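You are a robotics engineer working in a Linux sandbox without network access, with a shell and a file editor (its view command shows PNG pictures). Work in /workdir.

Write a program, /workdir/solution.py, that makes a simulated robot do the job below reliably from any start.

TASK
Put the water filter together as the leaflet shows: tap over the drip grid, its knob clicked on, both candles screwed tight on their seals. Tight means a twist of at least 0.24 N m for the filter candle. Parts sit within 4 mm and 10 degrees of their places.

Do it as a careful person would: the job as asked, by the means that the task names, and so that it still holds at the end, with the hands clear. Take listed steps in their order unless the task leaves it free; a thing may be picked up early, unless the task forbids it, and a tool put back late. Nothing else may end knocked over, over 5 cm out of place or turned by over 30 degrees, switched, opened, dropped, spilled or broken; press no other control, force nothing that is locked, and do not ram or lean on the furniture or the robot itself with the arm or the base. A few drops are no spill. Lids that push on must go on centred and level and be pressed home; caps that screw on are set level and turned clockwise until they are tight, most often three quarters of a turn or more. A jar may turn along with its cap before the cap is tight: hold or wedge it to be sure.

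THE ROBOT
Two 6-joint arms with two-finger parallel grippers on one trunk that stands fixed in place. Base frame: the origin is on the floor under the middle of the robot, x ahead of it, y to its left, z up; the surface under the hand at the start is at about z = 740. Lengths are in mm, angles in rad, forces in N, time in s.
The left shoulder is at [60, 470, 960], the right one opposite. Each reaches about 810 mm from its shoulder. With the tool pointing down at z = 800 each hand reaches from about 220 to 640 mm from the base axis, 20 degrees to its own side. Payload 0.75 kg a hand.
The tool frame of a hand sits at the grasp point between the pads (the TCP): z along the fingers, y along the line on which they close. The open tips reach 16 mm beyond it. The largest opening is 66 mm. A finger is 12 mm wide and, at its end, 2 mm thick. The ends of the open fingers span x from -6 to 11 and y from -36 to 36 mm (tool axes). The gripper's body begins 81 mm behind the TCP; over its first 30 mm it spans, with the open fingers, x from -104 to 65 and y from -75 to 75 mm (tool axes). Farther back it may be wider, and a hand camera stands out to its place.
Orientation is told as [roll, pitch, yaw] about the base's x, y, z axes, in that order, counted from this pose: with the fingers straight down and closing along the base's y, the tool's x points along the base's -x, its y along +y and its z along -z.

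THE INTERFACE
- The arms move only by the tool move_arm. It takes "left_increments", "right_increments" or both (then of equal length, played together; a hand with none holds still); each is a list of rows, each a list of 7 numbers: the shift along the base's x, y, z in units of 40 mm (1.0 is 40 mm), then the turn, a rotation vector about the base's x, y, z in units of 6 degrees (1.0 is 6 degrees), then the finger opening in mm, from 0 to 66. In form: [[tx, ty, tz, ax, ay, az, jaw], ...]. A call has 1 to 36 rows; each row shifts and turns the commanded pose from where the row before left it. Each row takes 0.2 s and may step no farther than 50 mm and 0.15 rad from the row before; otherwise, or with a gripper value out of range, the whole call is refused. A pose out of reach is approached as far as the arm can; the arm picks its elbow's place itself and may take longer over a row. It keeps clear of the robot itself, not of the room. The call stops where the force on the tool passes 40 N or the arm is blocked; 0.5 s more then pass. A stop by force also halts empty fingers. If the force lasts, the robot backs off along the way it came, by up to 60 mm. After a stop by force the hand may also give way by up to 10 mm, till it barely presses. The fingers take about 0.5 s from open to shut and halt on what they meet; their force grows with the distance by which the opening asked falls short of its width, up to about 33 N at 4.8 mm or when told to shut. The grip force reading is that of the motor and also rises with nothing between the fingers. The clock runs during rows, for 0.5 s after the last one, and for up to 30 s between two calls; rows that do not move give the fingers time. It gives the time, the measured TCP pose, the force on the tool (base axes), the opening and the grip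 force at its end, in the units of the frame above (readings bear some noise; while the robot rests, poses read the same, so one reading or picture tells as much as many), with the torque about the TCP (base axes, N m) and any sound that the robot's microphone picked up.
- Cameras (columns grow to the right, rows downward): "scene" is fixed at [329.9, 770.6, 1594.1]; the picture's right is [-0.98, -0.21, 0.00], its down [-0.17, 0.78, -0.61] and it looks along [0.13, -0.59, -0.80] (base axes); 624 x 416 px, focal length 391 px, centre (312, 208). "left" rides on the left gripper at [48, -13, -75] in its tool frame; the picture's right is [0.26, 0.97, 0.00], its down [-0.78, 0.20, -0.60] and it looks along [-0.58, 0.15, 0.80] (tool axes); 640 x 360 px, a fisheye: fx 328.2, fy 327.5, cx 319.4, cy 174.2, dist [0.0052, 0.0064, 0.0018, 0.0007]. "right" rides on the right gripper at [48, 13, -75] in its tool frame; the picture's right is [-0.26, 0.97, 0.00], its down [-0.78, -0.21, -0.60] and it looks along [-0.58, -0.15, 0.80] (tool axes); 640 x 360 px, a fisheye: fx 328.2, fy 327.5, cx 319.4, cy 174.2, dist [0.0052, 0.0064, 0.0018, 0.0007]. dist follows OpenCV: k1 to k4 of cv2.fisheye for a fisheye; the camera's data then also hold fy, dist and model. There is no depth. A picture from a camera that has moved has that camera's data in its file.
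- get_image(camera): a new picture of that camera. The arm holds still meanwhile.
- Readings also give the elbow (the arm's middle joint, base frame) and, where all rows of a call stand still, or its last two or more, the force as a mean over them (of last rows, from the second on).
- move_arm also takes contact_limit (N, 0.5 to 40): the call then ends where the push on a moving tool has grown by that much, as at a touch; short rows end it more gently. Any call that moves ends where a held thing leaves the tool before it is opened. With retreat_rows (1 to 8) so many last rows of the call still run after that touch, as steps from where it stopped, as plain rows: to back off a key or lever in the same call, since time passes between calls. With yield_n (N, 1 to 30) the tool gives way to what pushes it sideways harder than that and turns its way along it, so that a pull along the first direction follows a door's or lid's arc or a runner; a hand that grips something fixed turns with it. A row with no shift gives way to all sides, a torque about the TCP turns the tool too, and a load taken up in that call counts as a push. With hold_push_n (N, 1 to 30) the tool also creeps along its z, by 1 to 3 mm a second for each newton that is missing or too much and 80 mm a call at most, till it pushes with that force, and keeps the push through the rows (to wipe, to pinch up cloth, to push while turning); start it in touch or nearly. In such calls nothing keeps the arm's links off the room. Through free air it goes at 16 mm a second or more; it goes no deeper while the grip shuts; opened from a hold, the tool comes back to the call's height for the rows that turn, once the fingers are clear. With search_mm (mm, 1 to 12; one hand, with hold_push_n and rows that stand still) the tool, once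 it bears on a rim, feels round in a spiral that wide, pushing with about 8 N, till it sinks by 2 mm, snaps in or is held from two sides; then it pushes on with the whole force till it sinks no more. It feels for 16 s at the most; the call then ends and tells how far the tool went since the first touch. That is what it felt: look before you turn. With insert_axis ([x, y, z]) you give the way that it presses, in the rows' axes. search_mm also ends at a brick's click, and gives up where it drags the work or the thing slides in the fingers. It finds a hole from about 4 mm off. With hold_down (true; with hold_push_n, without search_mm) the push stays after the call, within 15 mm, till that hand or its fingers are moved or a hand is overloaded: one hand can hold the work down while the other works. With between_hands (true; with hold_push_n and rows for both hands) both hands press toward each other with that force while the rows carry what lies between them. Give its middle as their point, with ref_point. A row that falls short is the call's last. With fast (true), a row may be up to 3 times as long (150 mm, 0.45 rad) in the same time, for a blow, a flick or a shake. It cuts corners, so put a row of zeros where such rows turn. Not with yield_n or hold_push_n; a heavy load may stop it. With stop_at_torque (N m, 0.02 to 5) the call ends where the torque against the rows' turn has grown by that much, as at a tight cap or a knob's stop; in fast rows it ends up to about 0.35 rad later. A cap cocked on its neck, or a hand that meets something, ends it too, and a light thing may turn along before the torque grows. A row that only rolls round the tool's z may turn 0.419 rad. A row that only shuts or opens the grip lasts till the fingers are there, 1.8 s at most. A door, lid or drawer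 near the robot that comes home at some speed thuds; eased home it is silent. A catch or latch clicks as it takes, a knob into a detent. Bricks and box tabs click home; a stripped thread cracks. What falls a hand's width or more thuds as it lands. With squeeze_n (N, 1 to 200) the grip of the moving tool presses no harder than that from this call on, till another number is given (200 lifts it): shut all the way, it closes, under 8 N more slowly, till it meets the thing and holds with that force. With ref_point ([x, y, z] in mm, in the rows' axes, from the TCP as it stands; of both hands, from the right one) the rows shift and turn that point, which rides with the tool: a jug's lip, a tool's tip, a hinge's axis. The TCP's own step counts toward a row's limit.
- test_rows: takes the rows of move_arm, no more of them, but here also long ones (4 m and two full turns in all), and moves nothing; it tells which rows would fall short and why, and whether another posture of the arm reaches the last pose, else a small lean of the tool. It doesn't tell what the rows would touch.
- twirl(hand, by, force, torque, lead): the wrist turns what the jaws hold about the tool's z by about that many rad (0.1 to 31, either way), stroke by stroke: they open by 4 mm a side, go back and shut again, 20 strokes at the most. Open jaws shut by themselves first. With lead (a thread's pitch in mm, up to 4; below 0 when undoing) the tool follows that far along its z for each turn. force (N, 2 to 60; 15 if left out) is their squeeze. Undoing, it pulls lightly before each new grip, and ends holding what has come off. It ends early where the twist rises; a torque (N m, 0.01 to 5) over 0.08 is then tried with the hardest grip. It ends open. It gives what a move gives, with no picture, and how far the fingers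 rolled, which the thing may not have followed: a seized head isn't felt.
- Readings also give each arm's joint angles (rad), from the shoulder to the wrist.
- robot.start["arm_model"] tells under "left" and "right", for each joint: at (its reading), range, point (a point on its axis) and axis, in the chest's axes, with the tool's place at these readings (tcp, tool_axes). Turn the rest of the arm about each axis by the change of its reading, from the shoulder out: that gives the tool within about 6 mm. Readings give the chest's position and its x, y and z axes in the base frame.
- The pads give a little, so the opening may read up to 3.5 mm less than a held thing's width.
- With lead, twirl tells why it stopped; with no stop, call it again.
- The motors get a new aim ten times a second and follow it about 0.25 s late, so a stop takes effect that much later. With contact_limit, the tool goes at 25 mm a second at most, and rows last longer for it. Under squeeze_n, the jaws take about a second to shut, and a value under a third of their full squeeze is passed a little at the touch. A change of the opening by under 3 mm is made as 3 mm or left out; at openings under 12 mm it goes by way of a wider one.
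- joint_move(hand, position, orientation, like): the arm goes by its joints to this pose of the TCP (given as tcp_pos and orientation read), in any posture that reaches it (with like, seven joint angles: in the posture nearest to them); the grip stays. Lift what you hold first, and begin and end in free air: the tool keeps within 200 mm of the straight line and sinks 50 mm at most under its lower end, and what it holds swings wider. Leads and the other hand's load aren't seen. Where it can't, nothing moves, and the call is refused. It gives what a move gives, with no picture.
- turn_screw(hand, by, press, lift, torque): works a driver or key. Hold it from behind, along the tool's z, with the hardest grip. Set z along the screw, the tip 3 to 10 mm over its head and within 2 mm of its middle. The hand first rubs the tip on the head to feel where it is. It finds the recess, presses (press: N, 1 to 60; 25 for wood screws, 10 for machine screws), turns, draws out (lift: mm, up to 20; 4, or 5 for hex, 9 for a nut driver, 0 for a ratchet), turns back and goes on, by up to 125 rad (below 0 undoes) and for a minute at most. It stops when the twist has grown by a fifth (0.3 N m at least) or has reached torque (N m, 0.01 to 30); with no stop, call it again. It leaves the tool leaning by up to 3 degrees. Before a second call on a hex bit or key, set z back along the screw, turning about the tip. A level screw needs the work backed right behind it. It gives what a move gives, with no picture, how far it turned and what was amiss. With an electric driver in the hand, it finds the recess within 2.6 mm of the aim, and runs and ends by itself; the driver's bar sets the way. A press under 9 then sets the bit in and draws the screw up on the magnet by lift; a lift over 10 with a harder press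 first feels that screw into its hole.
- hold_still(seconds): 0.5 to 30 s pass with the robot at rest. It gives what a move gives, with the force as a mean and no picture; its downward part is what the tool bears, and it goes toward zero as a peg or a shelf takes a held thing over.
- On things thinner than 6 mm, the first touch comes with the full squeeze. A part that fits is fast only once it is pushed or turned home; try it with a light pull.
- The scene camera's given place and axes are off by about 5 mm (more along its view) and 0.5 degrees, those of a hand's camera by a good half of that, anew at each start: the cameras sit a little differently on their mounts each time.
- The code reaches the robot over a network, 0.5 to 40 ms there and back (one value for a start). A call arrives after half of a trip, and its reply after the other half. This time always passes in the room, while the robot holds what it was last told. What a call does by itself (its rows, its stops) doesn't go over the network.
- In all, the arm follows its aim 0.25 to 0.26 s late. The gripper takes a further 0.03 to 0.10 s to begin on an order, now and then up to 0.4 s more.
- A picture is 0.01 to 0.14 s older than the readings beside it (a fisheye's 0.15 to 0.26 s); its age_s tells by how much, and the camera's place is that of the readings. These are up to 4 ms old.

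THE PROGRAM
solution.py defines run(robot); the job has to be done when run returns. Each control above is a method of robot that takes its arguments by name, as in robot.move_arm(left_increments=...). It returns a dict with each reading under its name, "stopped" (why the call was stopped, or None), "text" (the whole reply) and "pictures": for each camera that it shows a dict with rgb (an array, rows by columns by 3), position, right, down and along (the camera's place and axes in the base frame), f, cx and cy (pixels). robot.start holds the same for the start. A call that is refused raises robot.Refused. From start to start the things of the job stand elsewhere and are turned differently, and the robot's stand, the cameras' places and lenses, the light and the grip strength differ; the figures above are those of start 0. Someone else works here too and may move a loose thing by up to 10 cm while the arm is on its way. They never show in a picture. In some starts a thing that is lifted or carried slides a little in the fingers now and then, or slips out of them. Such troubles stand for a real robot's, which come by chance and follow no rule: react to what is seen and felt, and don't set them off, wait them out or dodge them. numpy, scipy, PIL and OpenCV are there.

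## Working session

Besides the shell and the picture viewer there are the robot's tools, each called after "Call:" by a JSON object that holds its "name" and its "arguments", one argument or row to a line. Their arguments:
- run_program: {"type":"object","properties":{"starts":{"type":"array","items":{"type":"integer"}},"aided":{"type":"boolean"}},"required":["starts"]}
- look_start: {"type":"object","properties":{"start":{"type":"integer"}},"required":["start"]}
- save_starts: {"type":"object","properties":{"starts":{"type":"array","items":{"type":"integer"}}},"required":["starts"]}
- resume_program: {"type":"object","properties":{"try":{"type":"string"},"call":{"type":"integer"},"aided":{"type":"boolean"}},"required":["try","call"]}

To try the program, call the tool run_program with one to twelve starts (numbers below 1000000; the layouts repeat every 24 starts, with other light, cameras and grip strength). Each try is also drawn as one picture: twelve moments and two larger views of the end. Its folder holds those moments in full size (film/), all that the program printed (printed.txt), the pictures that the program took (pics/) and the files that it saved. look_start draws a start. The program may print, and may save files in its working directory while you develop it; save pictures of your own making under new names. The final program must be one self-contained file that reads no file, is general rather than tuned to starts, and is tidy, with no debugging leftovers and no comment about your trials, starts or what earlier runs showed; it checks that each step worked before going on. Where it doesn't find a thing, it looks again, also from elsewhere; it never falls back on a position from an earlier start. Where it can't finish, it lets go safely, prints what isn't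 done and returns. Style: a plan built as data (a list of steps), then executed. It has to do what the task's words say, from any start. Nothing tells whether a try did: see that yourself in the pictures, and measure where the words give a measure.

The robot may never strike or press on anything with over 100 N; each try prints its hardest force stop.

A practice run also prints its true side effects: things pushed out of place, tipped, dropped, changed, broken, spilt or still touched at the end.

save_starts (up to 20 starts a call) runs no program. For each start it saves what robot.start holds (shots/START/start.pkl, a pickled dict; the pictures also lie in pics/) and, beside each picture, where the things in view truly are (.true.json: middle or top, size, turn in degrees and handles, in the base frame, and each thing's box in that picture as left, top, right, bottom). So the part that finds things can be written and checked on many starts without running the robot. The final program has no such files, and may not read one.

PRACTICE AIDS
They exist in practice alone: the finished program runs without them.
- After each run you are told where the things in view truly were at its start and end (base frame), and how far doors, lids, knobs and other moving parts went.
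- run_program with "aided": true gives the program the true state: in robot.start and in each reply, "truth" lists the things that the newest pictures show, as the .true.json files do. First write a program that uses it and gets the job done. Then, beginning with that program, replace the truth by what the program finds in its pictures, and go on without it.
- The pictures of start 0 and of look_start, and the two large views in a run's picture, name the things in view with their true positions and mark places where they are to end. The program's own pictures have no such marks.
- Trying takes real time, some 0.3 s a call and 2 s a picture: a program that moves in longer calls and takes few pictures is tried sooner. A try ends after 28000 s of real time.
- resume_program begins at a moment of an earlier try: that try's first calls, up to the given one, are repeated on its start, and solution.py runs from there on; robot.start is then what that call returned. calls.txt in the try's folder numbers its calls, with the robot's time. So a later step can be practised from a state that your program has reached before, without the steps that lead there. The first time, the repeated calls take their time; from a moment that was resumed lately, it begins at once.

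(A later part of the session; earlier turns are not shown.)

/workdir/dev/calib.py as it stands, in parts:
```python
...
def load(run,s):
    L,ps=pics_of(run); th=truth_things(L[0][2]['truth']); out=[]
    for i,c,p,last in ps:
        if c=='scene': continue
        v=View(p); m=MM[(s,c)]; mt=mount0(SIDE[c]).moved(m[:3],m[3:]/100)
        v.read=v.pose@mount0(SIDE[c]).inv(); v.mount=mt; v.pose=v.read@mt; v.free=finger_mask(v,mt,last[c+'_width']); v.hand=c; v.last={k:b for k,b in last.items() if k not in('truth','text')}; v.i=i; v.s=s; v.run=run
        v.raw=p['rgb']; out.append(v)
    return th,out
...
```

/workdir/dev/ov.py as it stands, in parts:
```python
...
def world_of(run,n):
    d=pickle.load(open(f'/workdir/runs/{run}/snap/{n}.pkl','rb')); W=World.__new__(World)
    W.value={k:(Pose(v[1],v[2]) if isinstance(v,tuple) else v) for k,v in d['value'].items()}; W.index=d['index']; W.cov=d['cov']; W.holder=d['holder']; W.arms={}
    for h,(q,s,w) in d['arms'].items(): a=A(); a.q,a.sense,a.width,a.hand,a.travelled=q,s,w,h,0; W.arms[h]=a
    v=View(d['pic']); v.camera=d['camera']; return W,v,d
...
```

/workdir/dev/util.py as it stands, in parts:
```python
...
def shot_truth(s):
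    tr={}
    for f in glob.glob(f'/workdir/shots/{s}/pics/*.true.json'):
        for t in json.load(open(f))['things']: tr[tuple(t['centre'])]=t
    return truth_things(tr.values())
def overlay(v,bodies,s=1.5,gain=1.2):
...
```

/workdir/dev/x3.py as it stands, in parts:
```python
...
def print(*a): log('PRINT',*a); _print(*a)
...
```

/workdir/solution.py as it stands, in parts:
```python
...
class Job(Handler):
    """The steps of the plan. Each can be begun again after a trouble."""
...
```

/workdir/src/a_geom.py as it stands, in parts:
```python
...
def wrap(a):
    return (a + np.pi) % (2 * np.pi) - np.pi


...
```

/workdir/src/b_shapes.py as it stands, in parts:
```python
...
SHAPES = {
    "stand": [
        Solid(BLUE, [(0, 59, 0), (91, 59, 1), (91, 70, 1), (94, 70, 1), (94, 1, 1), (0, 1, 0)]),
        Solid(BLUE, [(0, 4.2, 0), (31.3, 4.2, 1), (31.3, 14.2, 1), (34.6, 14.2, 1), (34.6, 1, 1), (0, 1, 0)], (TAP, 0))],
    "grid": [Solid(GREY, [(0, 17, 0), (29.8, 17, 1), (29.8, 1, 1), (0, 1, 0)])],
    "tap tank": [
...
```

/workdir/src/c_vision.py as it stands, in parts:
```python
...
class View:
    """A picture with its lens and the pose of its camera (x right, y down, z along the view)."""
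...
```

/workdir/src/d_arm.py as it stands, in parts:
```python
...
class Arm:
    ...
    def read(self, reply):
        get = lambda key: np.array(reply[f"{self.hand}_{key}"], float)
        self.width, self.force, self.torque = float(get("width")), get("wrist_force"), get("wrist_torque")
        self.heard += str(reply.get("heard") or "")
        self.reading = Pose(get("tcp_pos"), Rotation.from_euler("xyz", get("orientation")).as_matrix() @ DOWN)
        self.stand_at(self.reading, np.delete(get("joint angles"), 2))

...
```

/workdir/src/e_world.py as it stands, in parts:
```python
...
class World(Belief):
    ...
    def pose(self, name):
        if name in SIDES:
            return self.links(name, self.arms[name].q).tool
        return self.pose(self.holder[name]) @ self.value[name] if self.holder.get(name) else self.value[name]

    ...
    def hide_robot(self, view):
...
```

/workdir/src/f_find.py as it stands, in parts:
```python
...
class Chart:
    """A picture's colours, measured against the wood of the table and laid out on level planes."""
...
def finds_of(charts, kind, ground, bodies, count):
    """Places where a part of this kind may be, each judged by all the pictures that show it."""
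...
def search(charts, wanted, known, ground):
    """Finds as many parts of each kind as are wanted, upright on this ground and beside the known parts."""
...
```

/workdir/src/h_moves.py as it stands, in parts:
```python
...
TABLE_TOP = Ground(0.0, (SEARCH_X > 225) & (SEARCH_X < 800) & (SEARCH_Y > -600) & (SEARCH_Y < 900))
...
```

```bash
cd /workdir && cat dev/ov.py dev/util.py dev/fake.py | head -120; sed -n 70,269p src/c_vision.py
```

```text
# ov.py run n [n...]: overlay of the belief after fitting on snapshot n
exec(open('/workdir/dev/common.py').read())
class A: pass
def world_of(run,n):
    d=pickle.load(open(f'/workdir/runs/{run}/snap/{n}.pkl','rb')); W=World.__new__(World)
    W.value={k:(Pose(v[1],v[2]) if isinstance(v,tuple) else v) for k,v in d['value'].items()}; W.index=d['index']; W.cov=d['cov']; W.holder=d['holder']; W.arms={}
    for h,(q,s,w) in d['arms'].items(): a=A(); a.q,a.sense,a.width,a.hand,a.travelled=q,s,w,h,0; W.arms[h]=a
    v=View(d['pic']); v.camera=d['camera']; return W,v,d
if __name__=='__main__':
    ims=[]
    for n in sys.argv[2:]:
        raw=n.endswith('r'); n=n.rstrip('r')
        W,v,d=world_of(sys.argv[1],n); seen=W.fit(v)
        print(n,{p:(round(s.samples),round(s.match,2)) for p,s in seen.items()})
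        im=overlay(v,[] if raw else [(SHAPES[kind_of(p)],W.pose(p)) for p in W.parts],s=1.5,gain=1.4); im=cv2.resize(im,(960,540)); cv2.putText(im,n,(5,20),0,0.7,(0,255,255),2); ims.append(im)
    if len(ims)%2 and len(ims)>1: ims.append(0*ims[0])
    cv2.imwrite('/tmp/ov.png',ims[0] if len(ims)==1 else np.vstack([np.hstack(ims[i:i+2]) for i in range(0,len(ims),2)]))
np.set_printoptions(suppress=True,linewidth=220,precision=2)
NAMES={'filter stand':'stand','drip grid':'grid','tap tank':'tap tank','stone cage':'cage','middle dish':'dish','carbon cartridge':'cartridge','candle tank':'candle tank','filter lid':'lid','rubber seal':'seal','tap knob':'knob','filter candle':'candle'}
def truth_things(tr):
    out=[]
    for t in tr:
        if t['name'] not in NAMES: continue
        k=NAMES[t['name']]; y=np.radians(t['yaw']); p=np.array(t['centre'],float); p[2]-=t['size'][2]/2
        if not t['tilt']: p[2]=t['foot_top_z'][0]
        if k in('stand','tap tank'):
            y-=np.pi/2; p-=level(y)*(34 if k=='stand' else 26)
        P=Pose(p,about_z(y)); P.true_tilt=t['tilt']; out.append((k,P))
    return out
def shot_truth(s):
    tr={}
    for f in glob.glob(f'/workdir/shots/{s}/pics/*.true.json'):
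        for t in json.load(open(f))['things']: tr[tuple(t['centre'])]=t
    return truth_things(tr.values())
def overlay(v,bodies,s=1.5,gain=1.2):
    im=np.clip(cv2.resize(v.rgb[:,:,::-1],None,fx=s,fy=s,interpolation=cv2.INTER_CUBIC)*gain,0,255).astype(np.uint8)
    for c in cv2.findContours(v.free.copy(),cv2.RETR_LIST,cv2.CHAIN_APPROX_NONE)[0]: cv2.polylines(im,[(c*s).astype(np.int32)],True,(255,0,255),1)
    for k in range(len(bodies)):
        e=edges_of(v,bodies,k)
        if not len(e.uv): continue
        r,w=likeliest(*peaks(v,e,3),0*e.uv[:,0],0.8)
        for (a,b),ww in zip(e.uv,w): cv2.circle(im,(int(round((a+.5)*s-.5)),int(round((b+.5)*s-.5))),1,(0,255,0) if ww>0.5 else (0,0,255),-1)
    return im
# kinematic stand-in for the robot: perfect tracking, no pictures
exec(open('/workdir/dev/common.py').read())
np.set_printoptions(suppress=True,linewidth=220,precision=2)
TABLES={14:Table(232,-398,900),18:Table(232,-515,790)}
class Fake:
    class Refused(Exception): pass
    def __init__(s,shot):
        s.start=pickle.load(open(f'/workdir/shots/{shot}/start.pkl','rb')); s.q={h:np.delete(s.start[h+'_joint angles'],2) for h in SIDES}
        s.aim={h:chain(h,s.q[h]-sag(s.q[h])).tool for h in SIDES}; s.w={h:66. for h in SIDES}; s.n=0; s.job=None; s.short=0
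    def reply(s):
        s.n+=1; o={'stopped':None,'text':''}
        for h in SIDES:
            T=chain(h,s.q[h]).tool
            o.update({h+'_width':s.w[h],h+'_wrist_force':[0,0,0],h+'_wrist_torque':[0,0,0],h+'_tcp_pos':T.p,h+'_orientation':Rotation.from_matrix(T.R@DOWN).as_euler('xyz'),h+'_joint angles':np.insert(s.q[h],2,0)})
        return o
    def joint_move(s,hand,position,orientation,like):
        s.aim[hand]=Pose(position,Rotation.from_euler('xyz',orientation).as_matrix()@DOWN); q=joints_for(hand,s.aim[hand]); s.q[hand]=q+sag(q); return s.reply()
    def move_arm(s,**k):
        for h in SIDES:
            for r in k.get(h+'_increments',[]):
                s.aim[h]=s.aim[h].moved(np.array(r[:3])*40,np.radians(np.array(r[3:6])*6)); s.w[h]=r[6]
                if np.linalg.norm(chain(h,joints_for(h,s.aim[h])).tool.p-s.aim[h].p)>1: s.short+=1
            if h+'_increments' in k:
                s.q[h]=s.job.arms[h].want.copy() if hasattr(s.job.arms[h],'want') else s.q[h]
                if s.w[h]==0:
                    W=s.job.world; t=W.pose(h).out([2.5,0,10])
                    p=min(W.parts,key=lambda p:abs(np.hypot(*W.pose(p).into(t)[:2])-PINCHES[kind_of(p)].radius)+abs(W.pose(p).into(t)[2]-PINCHES[kind_of(p)].height)); s.w[h]=PINCHES[kind_of(p)].width
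        return s.reply()
_f=Arm.follow
def follow(self,path,*a):
    self.want=path[-1]; return _f(self,path,*a)
Arm.follow=follow
_r=Arm.reset
def reset(self,q):
    _r(self,q); self.want=self.q
Arm.reset=reset
Scout.look=lambda s,camera,view=None:{p:Sighting(100,0.7,30) for p in s.world.parts}
def seed(W,shot):
    T={}
    for k,p in shot_truth(shot):
        n=k if k not in('seal','candle') else k+(' 2' if k+' 1' in T else ' 1'); T[n]=p; W.put_down(n,p,1.0)
    return len(T)
World.take=lambda s,c:None
def _roll(self,angle):
    self.want=self.q+np.r_[0,0,0,0,0,angle]; _roll0(self,angle)
    J=self.robot.job; c=[p for p in J.room.fitted if kind_of(p)=='candle']
    if c and J.misfit(c[-1])[1]<0.05 and self.jaw==0: self.torque=np.array([0,0,0.5])
_roll0=Arm.roll; Arm.roll=_roll
_pd=Handler.push_down
def _push(self,hand,force):
    _pd(self,hand,force)
    if force>=17: self.arms[hand].heard='snap'
Handler.push_down=_push
                rows.append(np.column_stack([
                    base[0] + r * c, base[1] + r * s, z + 0 * c, -s, c, 0 * c,
                    along[:, 0] * c, along[:, 0] * s, along[:, 1],
                    k + 0 * c, i + 0 * c, inner, np.where(contour, np.nan, before[1])])[keep])
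            n, length = normal[i], np.linalg.norm(run[i])
            cos = (r - n[1] / n[0] * (e[2] - z)) / max(far, 1e-6) if n[0] > 0.3 else 2
            if abs(cos) < 1 and length > 2.5:
                m = int(np.clip(length / step, 1, 16))
                t = np.tile((np.arange(m) + 0.5) / m, 2)
                a = side + np.repeat([-1, 1], m) * np.arccos(cos)
                c, s, d = np.cos(a), np.sin(a), run[i] / length
                rr = r + t * run[i, 0]
                rows.append(np.column_stack([
                    base[0] + rr * c, base[1] + rr * s, z + t * run[i, 1], d[0] * c, d[0] * s, d[1] + 0 * c,
                    n[0] * c, n[0] * s, n[1] + 0 * c, k + 0 * c, i + t, n[1] + 0 * c, np.nan * c]))
    return np.vstack(rows)


def cast(shape, eye, rays, beyond):
    """Where rays from eye first meet the shape after the given distances: distance, and colour there."""
    best, colour = np.full(len(rays), np.inf), np.zeros((len(rays), 3))
    for solid in shape:
        rz = np.array(solid.profile, float)[:, :2]
        e = eye - np.array([*solid.at, 0.0])
        middle = np.array([0, 0, rz[:, 1].mean()]) - e
        ball = np.hypot(rz[:, 0], rz[:, 1] - rz[:, 1].mean()).max()
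        near = np.flatnonzero(middle @ middle - (rays @ middle) ** 2 < ball * ball)
        if solid.look == "clear" or not len(near):
            continue
        d = rays[near]
        dd, ed, ee = (d[:, :2] ** 2).sum(1)[:, None], (d[:, :2] @ e[:2])[:, None], e[:2] @ e[:2]
        r0, z0, (dr, dz) = rz[:-1, 0], rz[:-1, 1], np.diff(rz, axis=0).T
        flat = np.abs(dz) < 1e-6
        slope = np.where(flat, 0, dr / np.where(flat, 1, dz))
        u, v = r0 + slope * (e[2] - z0), slope * d[:, 2:]
        a, b, c = dd - v * v + 1e-12, ed - u * v, ee - u * u
        root = np.sqrt(np.maximum(b * b - a * c, 0))
        for sign in (-1, 1):
            t = np.where(flat, (z0 - e[2]) / (d[:, 2:] + 1e-12), (-b + sign * root) / a)
            r = np.sqrt(np.maximum(ee + t * (2 * ed + t * dd), 0))
            s = np.where(flat, (r - r0) / (dr + 1e-12), (e[2] + t * d[:, 2:] - z0) / (dz + 1e-12))
            t = np.where((flat | (root > 0)) & (s >= 0) & (s <= 1) & (t > beyond[near, None]), t, np.inf).min(1)
            nearer = near[t < best[near]]
            best[near] = np.minimum(best[near], t)
            colour[nearer] = solid.colour
    return best, colour


Edges = namedtuple("Edges", "points uv normal inside outside source")


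def edges_of(view, bodies, index, pitch=0.013):
    """The visible edge samples of bodies[index], with the colours to expect on either side of them."""
    shape, pose = bodies[index]
    eye = view.pose.p
    o = outline(shape, pose.into(eye), pitch)
    o = o[view.open_at(view.pixels(pose.out(o[:, :3])))]
    points = pose.out(o[:, :3])
    depth = np.linalg.norm(points - eye, axis=1)
    rays = (points - eye) / depth[:, None]
    uv = view.pixels(points)
    tangent = unit(view.pixels(pose.out(o[:, :3] + 0.1 * o[:, 3:6])) - uv)
    normal = np.column_stack([-tangent[:, 1], tangent[:, 0]])
    normal *= np.where(((view.pixels(pose.out(o[:, :3] + 0.1 * o[:, 6:9])) - uv) * normal).sum(1) < 0, -1, 1)[:, None]
    seen, back, behind = np.ones(len(o), bool), np.full(len(o), np.inf), np.tile(np.array(WOOD, float), (len(o), 1))
    for other, place in bodies if len(o) else ():
        start, ways = place.into(eye), rays @ place.R
        if (np.linalg.norm(np.cross(ways, start - 50 * UP), axis=1) > 175).all():
            continue
        seen &= cast(other, start, ways, 0 * depth)[0] > depth - 1.5
        t, colour = cast(other, start, ways, depth + 1.5)
        behind[t < back], back = colour[t < back], np.minimum(back, t)
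    own = np.array([solid.colour for solid in shape], float)[o[:, 9].astype(int)]
    crease = np.isfinite(o[:, 12])
    inside = own * (0.7 + 0.3 * o[:, 11:12])
    outside = np.where(crease[:, None], own * (0.7 + 0.3 * np.nan_to_num(o[:, 12:13])), behind)
    return Edges(*(a[seen] for a in (o[:, :3], uv, normal, inside, outside, o[:, 9:11])))


def responses(view, e, span):
    """How well each place within span pixels across an edge sample looks like that edge, and the gradient there."""
    t = np.arange(-span - 2, span + 3)
    line = e.uv[:, None] + t[None, :, None] * e.normal[:, None]
    aside = e.normal[:, None, ::-1] * [-1.5, 1.5]
    p = sum(view.sample(view.rgb, line + k * aside) for k in (-1, 0, 1)) / 3
    gradient = np.linalg.norm(p[:, 3:-1] - p[:, 1:-3], axis=2)
    strength = (gradient / (p[:, 2:-2].mean(2) + 25)) ** 2
    log = np.log(p + 10)
    seen, want = log[:, 4:] - log[:, :-4], (np.log(e.outside + 10) - np.log(e.inside + 10))[:, None]
    light, want_light = seen.mean(2), want.mean(2)
    hue, want_hue = seen - light[..., None], want - want_light[..., None]
    size = (want_hue ** 2).sum(2)
    agree = np.where(size > 0.02, np.clip((hue * want_hue).sum(2) / (0.25 * size + 1e-9), 0.02, 1),
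                     np.exp(-(hue ** 2).sum(2) / 0.1))
    agree *= np.where((np.abs(want_light) > np.where(size > 0.02, 0.6, 0.15)) & (light * want_light < 0), 0.25, 1)
    free = view.sample(view.free, line[:, 2:-2], 0)
    return strength / (strength + 0.08 ** 2) * agree * free, gradient


def peaks(view, e, span, count=3):
    """The best candidates for each edge sample: offsets along its normal (pixels) and their strengths."""
    score, g = responses(view, e, span)
    a, b, c = g[:, :-2], g[:, 1:-1], g[:, 2:]
    score = np.where((b > a) & (b >= c), score[:, 1:-1], 0)
    offset = np.arange(1 - span, span) + np.clip(0.5 * (a - c) / (a - 2 * b + c - 1e-6), -0.5, 0.5)
    best = np.argsort(-score, axis=1)[:, :count]
    return np.take_along_axis(offset, best, 1), np.take_along_axis(score, best, 1)


def likeliest(offsets, strengths, shift, sigma):
    """For edge samples now shifted so far: the residual towards their candidates, and its weight (0 to 1)."""
    r = offsets - shift[..., None]
    w = strengths * np.exp(-0.5 * (r / sigma) ** 2)
    total = w.sum(-1)
    return (w * r).sum(-1) / (total + 1e-9), total / (total + 0.15)


def twist_jacobian(view, q, normal):
    """How far points q (camera frame) move along their image normals for a shift and a turn in that frame."""
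    uv = view.lens(q)
    g = np.column_stack([((view.lens(q + 0.01 * d) - uv) * normal).sum(1) / 0.01 for d in np.eye(3)])
    return np.hstack([g, np.cross(q, g)])


# ---------------------------------------------------------------- the hands in a picture

# Edges of one finger (ends, where to sample, which side is dark), and convex pieces of it; y counts from its pad.
FINGER_EDGES = [((8.41, -0.06, 16), (-1.31, -0.06, 16), np.linspace(0.25, 0.75, 4), 1),
                ((-1.31, -0.06, 16), (-20.93, 5.38, -38), np.linspace(0.06, 0.9, 24), 1),
                ((8.41, 2.29, 16), (19.27, 25.46, -38), np.linspace(0.06, 0.85, 24), -1)]
FINGER_HULLS = [
    [(8.4, 0, 16), (-1.3, 0, 16), (8.4, 2.3, 16), (-21, 5.4, -38), (19.3, 5.4, -38), (19.3, 25.5, -38)],
    [(-21, 5.4, -38), (19, 5.4, -38), (19, 25.5, -38), (-35, 9, -76), (18, 9, -76), (18, 33, -76)],
    [(15.5 + 10.5 * np.cos(a), y, -50 + 10.5 * np.sin(a)) for a in np.arange(12) * np.pi / 6 for y in (6, 31)]]
PALM_HULLS = [[(x, y, z) for x in (-45, 65) for y in (-75, 75) for z in (-81, -135)],
              [(x, y, z) for x in (-115, -40) for y in (-35, 35) for z in (-75, -150)]]


def nominal_mount(side):
    along, right = np.array([-0.577, 0.153 * side, 0.802]), np.array([0.2565 * side, 0.9666, 0])
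    axes = np.column_stack([right, np.cross(along, right), along])
    return Pose([48, -13 * side, -75], Rotation.from_matrix(axes).as_matrix())


def on_fingers(points, opening):
    """Points of one finger, on both fingers in the tool's frame."""
    return [(np.array(points, float) + [0, opening / 2, 0]) * [1, side, 1] for side in (-1, 1)]


def finger_hulls(opening):
    return [hull for piece in FINGER_HULLS for hull in on_fingers(piece, opening)]


def limb_hull(a, b, radius):
    u = unit(np.cross(b - a, [0.3, 0.9, 0.1]))
    v = np.cross(unit(b - a), u)
    return np.array([end + radius * (np.cos(t) * u + np.sin(t) * v) for end in (a, b) for t in np.arange(8) * np.pi / 4])


def blank_out(view, hulls, margin):
    """Marks the picture as not free wherever these convex bodies cover it."""
    mask = np.ones_like(view.free)
    for hull in hulls:
        corners = view.pose.into(hull)
        if corners[:, 2].max() < 2:
            continue
        corners[:, 2] = np.maximum(corners[:, 2], 1.0)
        ring = corners[cv2.convexHull((corners[:, :2] / corners[:, 2:]).astype(np.float32), returnPoints=False)[:, 0]]
        dense = np.vstack([np.linspace(a, b, 8) for a, b in zip(unit(ring), unit(np.roll(ring, -1, 0)))]) * 1000
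        cv2.fillPoly(mask, [np.round(np.clip(view.lens(dense), -9000, 9000)).astype(np.int32)], 0)
    view.free &= cv2.erode(mask, cv2.getStructuringElement(cv2.MORPH_ELLIPSE, (2 * margin + 1,) * 2))


def fit_mount(view, mount, opening):
    """The pose of a hand's camera in its tool frame, from the outlines of the dark fingers."""
    points, tangents = [], []
    for a, b, where, dark in FINGER_EDGES:
        for side, (p, q) in zip((-1, 1), on_fingers([a, b], opening)):
            points.append(p + where[:, None] * (q - p))
            tangents.append(np.tile(unit(q - p) * side * dark, (len(where), 1)))
    points, tangents, nominal = np.vstack(points), np.vstack(tangents), mount
    prior = np.diag(1 / np.array([2.5, 2.5, 2.5, 0.0035, 0.0035, 0.0035]) ** 2)
    for span in (22, 16, 8, 4, 3):
        uv = view.lens(mount.into(points))
        along = unit(view.lens(mount.into(points + 0.1 * tangents)) - uv)
        normal = np.column_stack([-along[:, 1], along[:, 0]])
        line = uv[:, None] + np.arange(-span - 2, span + 3)[None, :, None] * normal[:, None]
        light = sum(view.sample(view.rgb, line + k * along[:, None]) for k in (-2, 0, 2)).mean(2) / 3
        rise = light[:, 2:] - light[:, :-2]
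        i = rise[:, 1:-1].argmax(1) + 1
        a, b, c = (rise[np.arange(len(i)), i + k] for k in (-1, 0, 1))
        found = uv + normal * (i - span - 1 + np.clip(0.5 * (a - c) / (a - 2 * b + c - 1e-9), -1, 1))[:, None]
        clear = (b > 12) & view.open_at(uv + 8 * normal) & view.open_at(uv - 8 * normal)
        for k in range(6):
            q, scale = mount.into(points), max(0.3, span / 4 / (k + 1))
            r, J = ((view.lens(q) - found) * normal).sum(1), -twist_jacobian(view, q, normal)
            w, off = clear / (scale ** 2 + r * r), nominal.inv() @ mount
            d = -np.linalg.solve(J.T @ (J * w[:, None]) + prior, J.T @ (w * r) + prior @ np.r_[off.p, turn_of(off.R)])
            mount = mount @ Pose(d[:3], turn(d[3:]))
    return mount, float((clear & (np.abs(r) < 0.8)).mean())
```

```bash
cd /workdir && cat dev/common.py && cat > dev/lm.py <<'EOF'
# landmark search offline: start picture, rest picture, both
__name__='x'; exec(open('/workdir/dev/ov.py').read())
class R0:
    class Refused(Exception): pass
def start_view(n):
    r=R0(); r.start=pickle.load(open(f'/workdir/shots/{n}/start.pkl','rb')); J=Job(r)
    v=View(r.start['pictures']['scene']); v.camera='scene'; J.world.hide_robot(v); return v
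def rate(F,T):
    out=[]
    for f in F:
        t=[p for k,p in T if k==f.kind][0]; e=np.linalg.norm(t.p[:2]-f.pose.p[:2])
        out.append(f'{f.kind[:2]}{f.score:.2f}'+('' if e<25 and (f.kind!='stand' or abs(wrap(t.yaw-f.pose.yaw))<0.2) else '!WRONG'))
    return ' '.join(out).ljust(30)
for d in sys.argv[1:]:
    run=d.rstrip('/').split('/')[-1]; n=int(run.split('start')[1]); T=shot_truth(n)
    a=Chart(start_view(n)); W,v,_=world_of(run,1); W.hide_robot(v); b=Chart(v)
    print(run.ljust(13),' | '.join(rate(search(c,['stand','dish','lid'],[],TABLE_TOP),T) for c in ([a],[b],[a,b])),flush=True)
EOF
(OMP_NUM_THREADS=1 python3 dev/lm.py runs/024* > /tmp/a.txt 2>&1 &  OMP_NUM_THREADS=1 python3 dev/lm.py runs/025* > /tmp/b.txt 2>&1; wait); cat /tmp/a.txt /tmp/b.txt
```

```text
import pickle,glob,sys,os,json,time
for f in sorted(glob.glob('/workdir/src/[a-z]_*.py')): exec(compile(open(f).read(),f,'exec'))
exec(open('/workdir/dev/util.py').read())
024_start10   st0.54 di0.47                  | st0.55 di0.42 li0.61           | st0.56 di0.48 li0.62          
024_start11   st0.56 li0.75                  | st0.55 li0.54!WRONG            | st0.57 di0.50 li0.78          
024_start12   st0.56 di0.50                  | st0.56 di0.49 li0.60           | st0.57 di0.51 li0.59          
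024_start13   st0.57 di0.53 li0.61           | st0.57 di0.52 li0.60           | st0.58 di0.54 li0.66          
024_start14   st0.58 di0.57 li0.61           | di0.57                         | st0.58 di0.60 li0.61          
024_start15   st0.59 di0.57 li0.44           | st0.58 li0.63                  | st0.60 di0.57 li0.64          
024_start16   st0.58 di0.56 li0.53           | st0.59 li0.58                  | st0.60 di0.56 li0.60          
024_start18   st0.55 di0.60 li0.56           | st0.55 di0.55 li0.59           | st0.56 di0.61 li0.62          
025_start113  st0.57 di0.60 li0.51           | st0.57 di0.59 li0.57           | st0.58 di0.61 li0.59          
025_start116  st0.57 di0.53 li0.52           | st0.56 di0.53 li0.62           | st0.58 di0.54 li0.64          
025_start117  st0.54 di0.44                  | st0.54 di0.45 li0.60           | st0.55 di0.45 li0.60          
025_start118  st0.60 di0.54                  | st0.59 li0.55                  | st0.61 di0.54 li0.57          
025_start119  st0.55!WRONG di0.48            |                                | st0.55!WRONG di0.48           
025_start120  st0.60 di0.54 li0.62           | li0.54                         | st0.61 di0.54 li0.67          
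025_start121  st0.55 di0.50                  | st0.56 di0.49 li0.62           | st0.57 di0.50 li0.61          
025_start122  st0.58 di0.54                  | st0.58 di0.52 li0.58           | st0.59 di0.54 li0.55          
025_start123  st0.56 li0.68                  | st0.54 li0.49!WRONG            | st0.57 di0.47!WRONG li0.68    
025_start124  st0.56 li0.48!WRONG            | st0.55 di0.45 li0.64           | st0.57 di0.47 li0.64          
025_start127  st0.53 di0.49                  | st0.53 li0.64                  | st0.55 di0.48 li0.67          
025_start128  st0.55 di0.52 li0.46           | st0.55 di0.46 li0.59           | st0.57 di0.51 li0.60          
```

```bash
cd /workdir && cat > dev/lm2.py <<'EOF'
import sys
args=sys.argv[1:]; sys.argv=sys.argv[:1]
exec(open('/workdir/dev/lm.py').read())
ims=[]
for run in args:
    n=int(run.split('start')[1]); T=shot_truth(n)
    a=Chart(start_view(n)); W,v,_=world_of(run,1); W.hide_robot(v); b=Chart(v)
    F=search([a,b],['stand','dish','lid'],[],TABLE_TOP)
    print([(f.kind,round(f.score,2),f.pose.p[:2].round(),round(f.pose.yaw,2)) for f in F]); print([(k,p.p[:2].round(),round(p.yaw,2)) for k,p in T if k in('stand','dish','lid','tap tank')])
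    for k in ('stand','dish','lid'): print(k,[(round(f.score,2),f.pose.p[:2].round()) for f in finds_of([a,b],k,TABLE_TOP,[],5)])
    ims.append(np.hstack([overlay(c.view,[(SHAPES[f.kind],f.pose) for f in F],s=1.3) for c in (a,b)]))
cv2.imwrite('/tmp/ov.png',np.vstack(ims))
EOF
OMP_NUM_THREADS=1 python3 dev/lm2.py 025_start119 025_start123
```

```text
[('stand', np.float64(0.55), array([589.,  88.]), 3.13), ('dish', np.float64(0.48), array([418., 472.]), 0.0)]
[('stand', array([606.,  68.]), -3.14), ('tap tank', array([693., 361.]), -3.07), ('dish', array([431., 460.]), 1.45), ('lid', array([ 435., -296.]), 1.4)]
stand [(np.float64(0.55), array([589.,  88.])), (np.float64(0.18), array([387., 523.])), (np.float64(0.17), array([566., 164.])), (np.float64(0.15), array([618.,  72.])), (np.float64(0.18), array([585.,  53.])), (np.float64(0.17), array([624.,  85.])), (np.float64(0.15), array([564.,  31.]))]
dish [(np.float64(0.48), array([418., 472.])), (np.float64(0.17), array([ 503., -208.])), (np.float64(0.24), array([ 404., -232.])), (np.float64(0.15), array([498., 150.])), (np.float64(0.13), array([573., 110.])), (np.float64(0.12), array([ 466., -164.])), (np.float64(0.12), array([652., 171.]))]
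lid [(np.float64(0.28), array([641.,  15.])), (np.float64(0.37), array([423., 464.])), (np.float64(0.24), array([585.,  97.])), (np.float64(0.13), array([391., 468.])), (np.float64(0.07), array([642.,  54.])), (np.float64(0.17), array([424., 504.])), (np.float64(0.1), array([631., -38.]))]
[('stand', np.float64(0.57), array([661.,  89.]), -2.99), ('dish', np.float64(0.47), array([429., 422.]), -0.0), ('lid', np.float64(0.68), array([ 409., -262.]), -0.0)]
[('stand', array([659., 106.]), -2.98), ('tap tank', array([687., 353.]), 3.11), ('dish', array([422., 448.]), 1.69), ('lid', array([ 408., -251.]), 1.69)]
stand [(np.float64(0.57), array([661.,  89.])), (np.float64(0.14), array([ 416., -313.])), (np.float64(0.23), array([661.,  37.])), (np.float64(0.22), array([657.,  26.])), (np.float64(0.2), array([645., 132.])), (np.float64(0.19), array([639.,  -7.])), (np.float64(0.17), array([678., 125.]))]
dish [(np.float64(0.47), array([429., 422.])), (np.float64(0.16), array([577.,  12.])), (np.float64(0.19), array([ 406., -280.])), (np.float64(0.12), array([666.,   7.])), (np.float64(0.12), array([ 435., -372.])), (np.float64(0.14), array([568., 109.])), (np.float64(0.12), array([ 395., -363.]))]
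lid [(np.float64(0.68), array([ 409., -262.])), (np.float64(0.49), array([431., 455.])), (np.float64(0.23), array([689., 175.])), (np.float64(0.33), array([431., 420.])), (np.float64(0.25), array([658.,  77.])), (np.float64(0.15), array([600.,  73.])), (np.float64(0.05), array([ 401., -216.]))]
```

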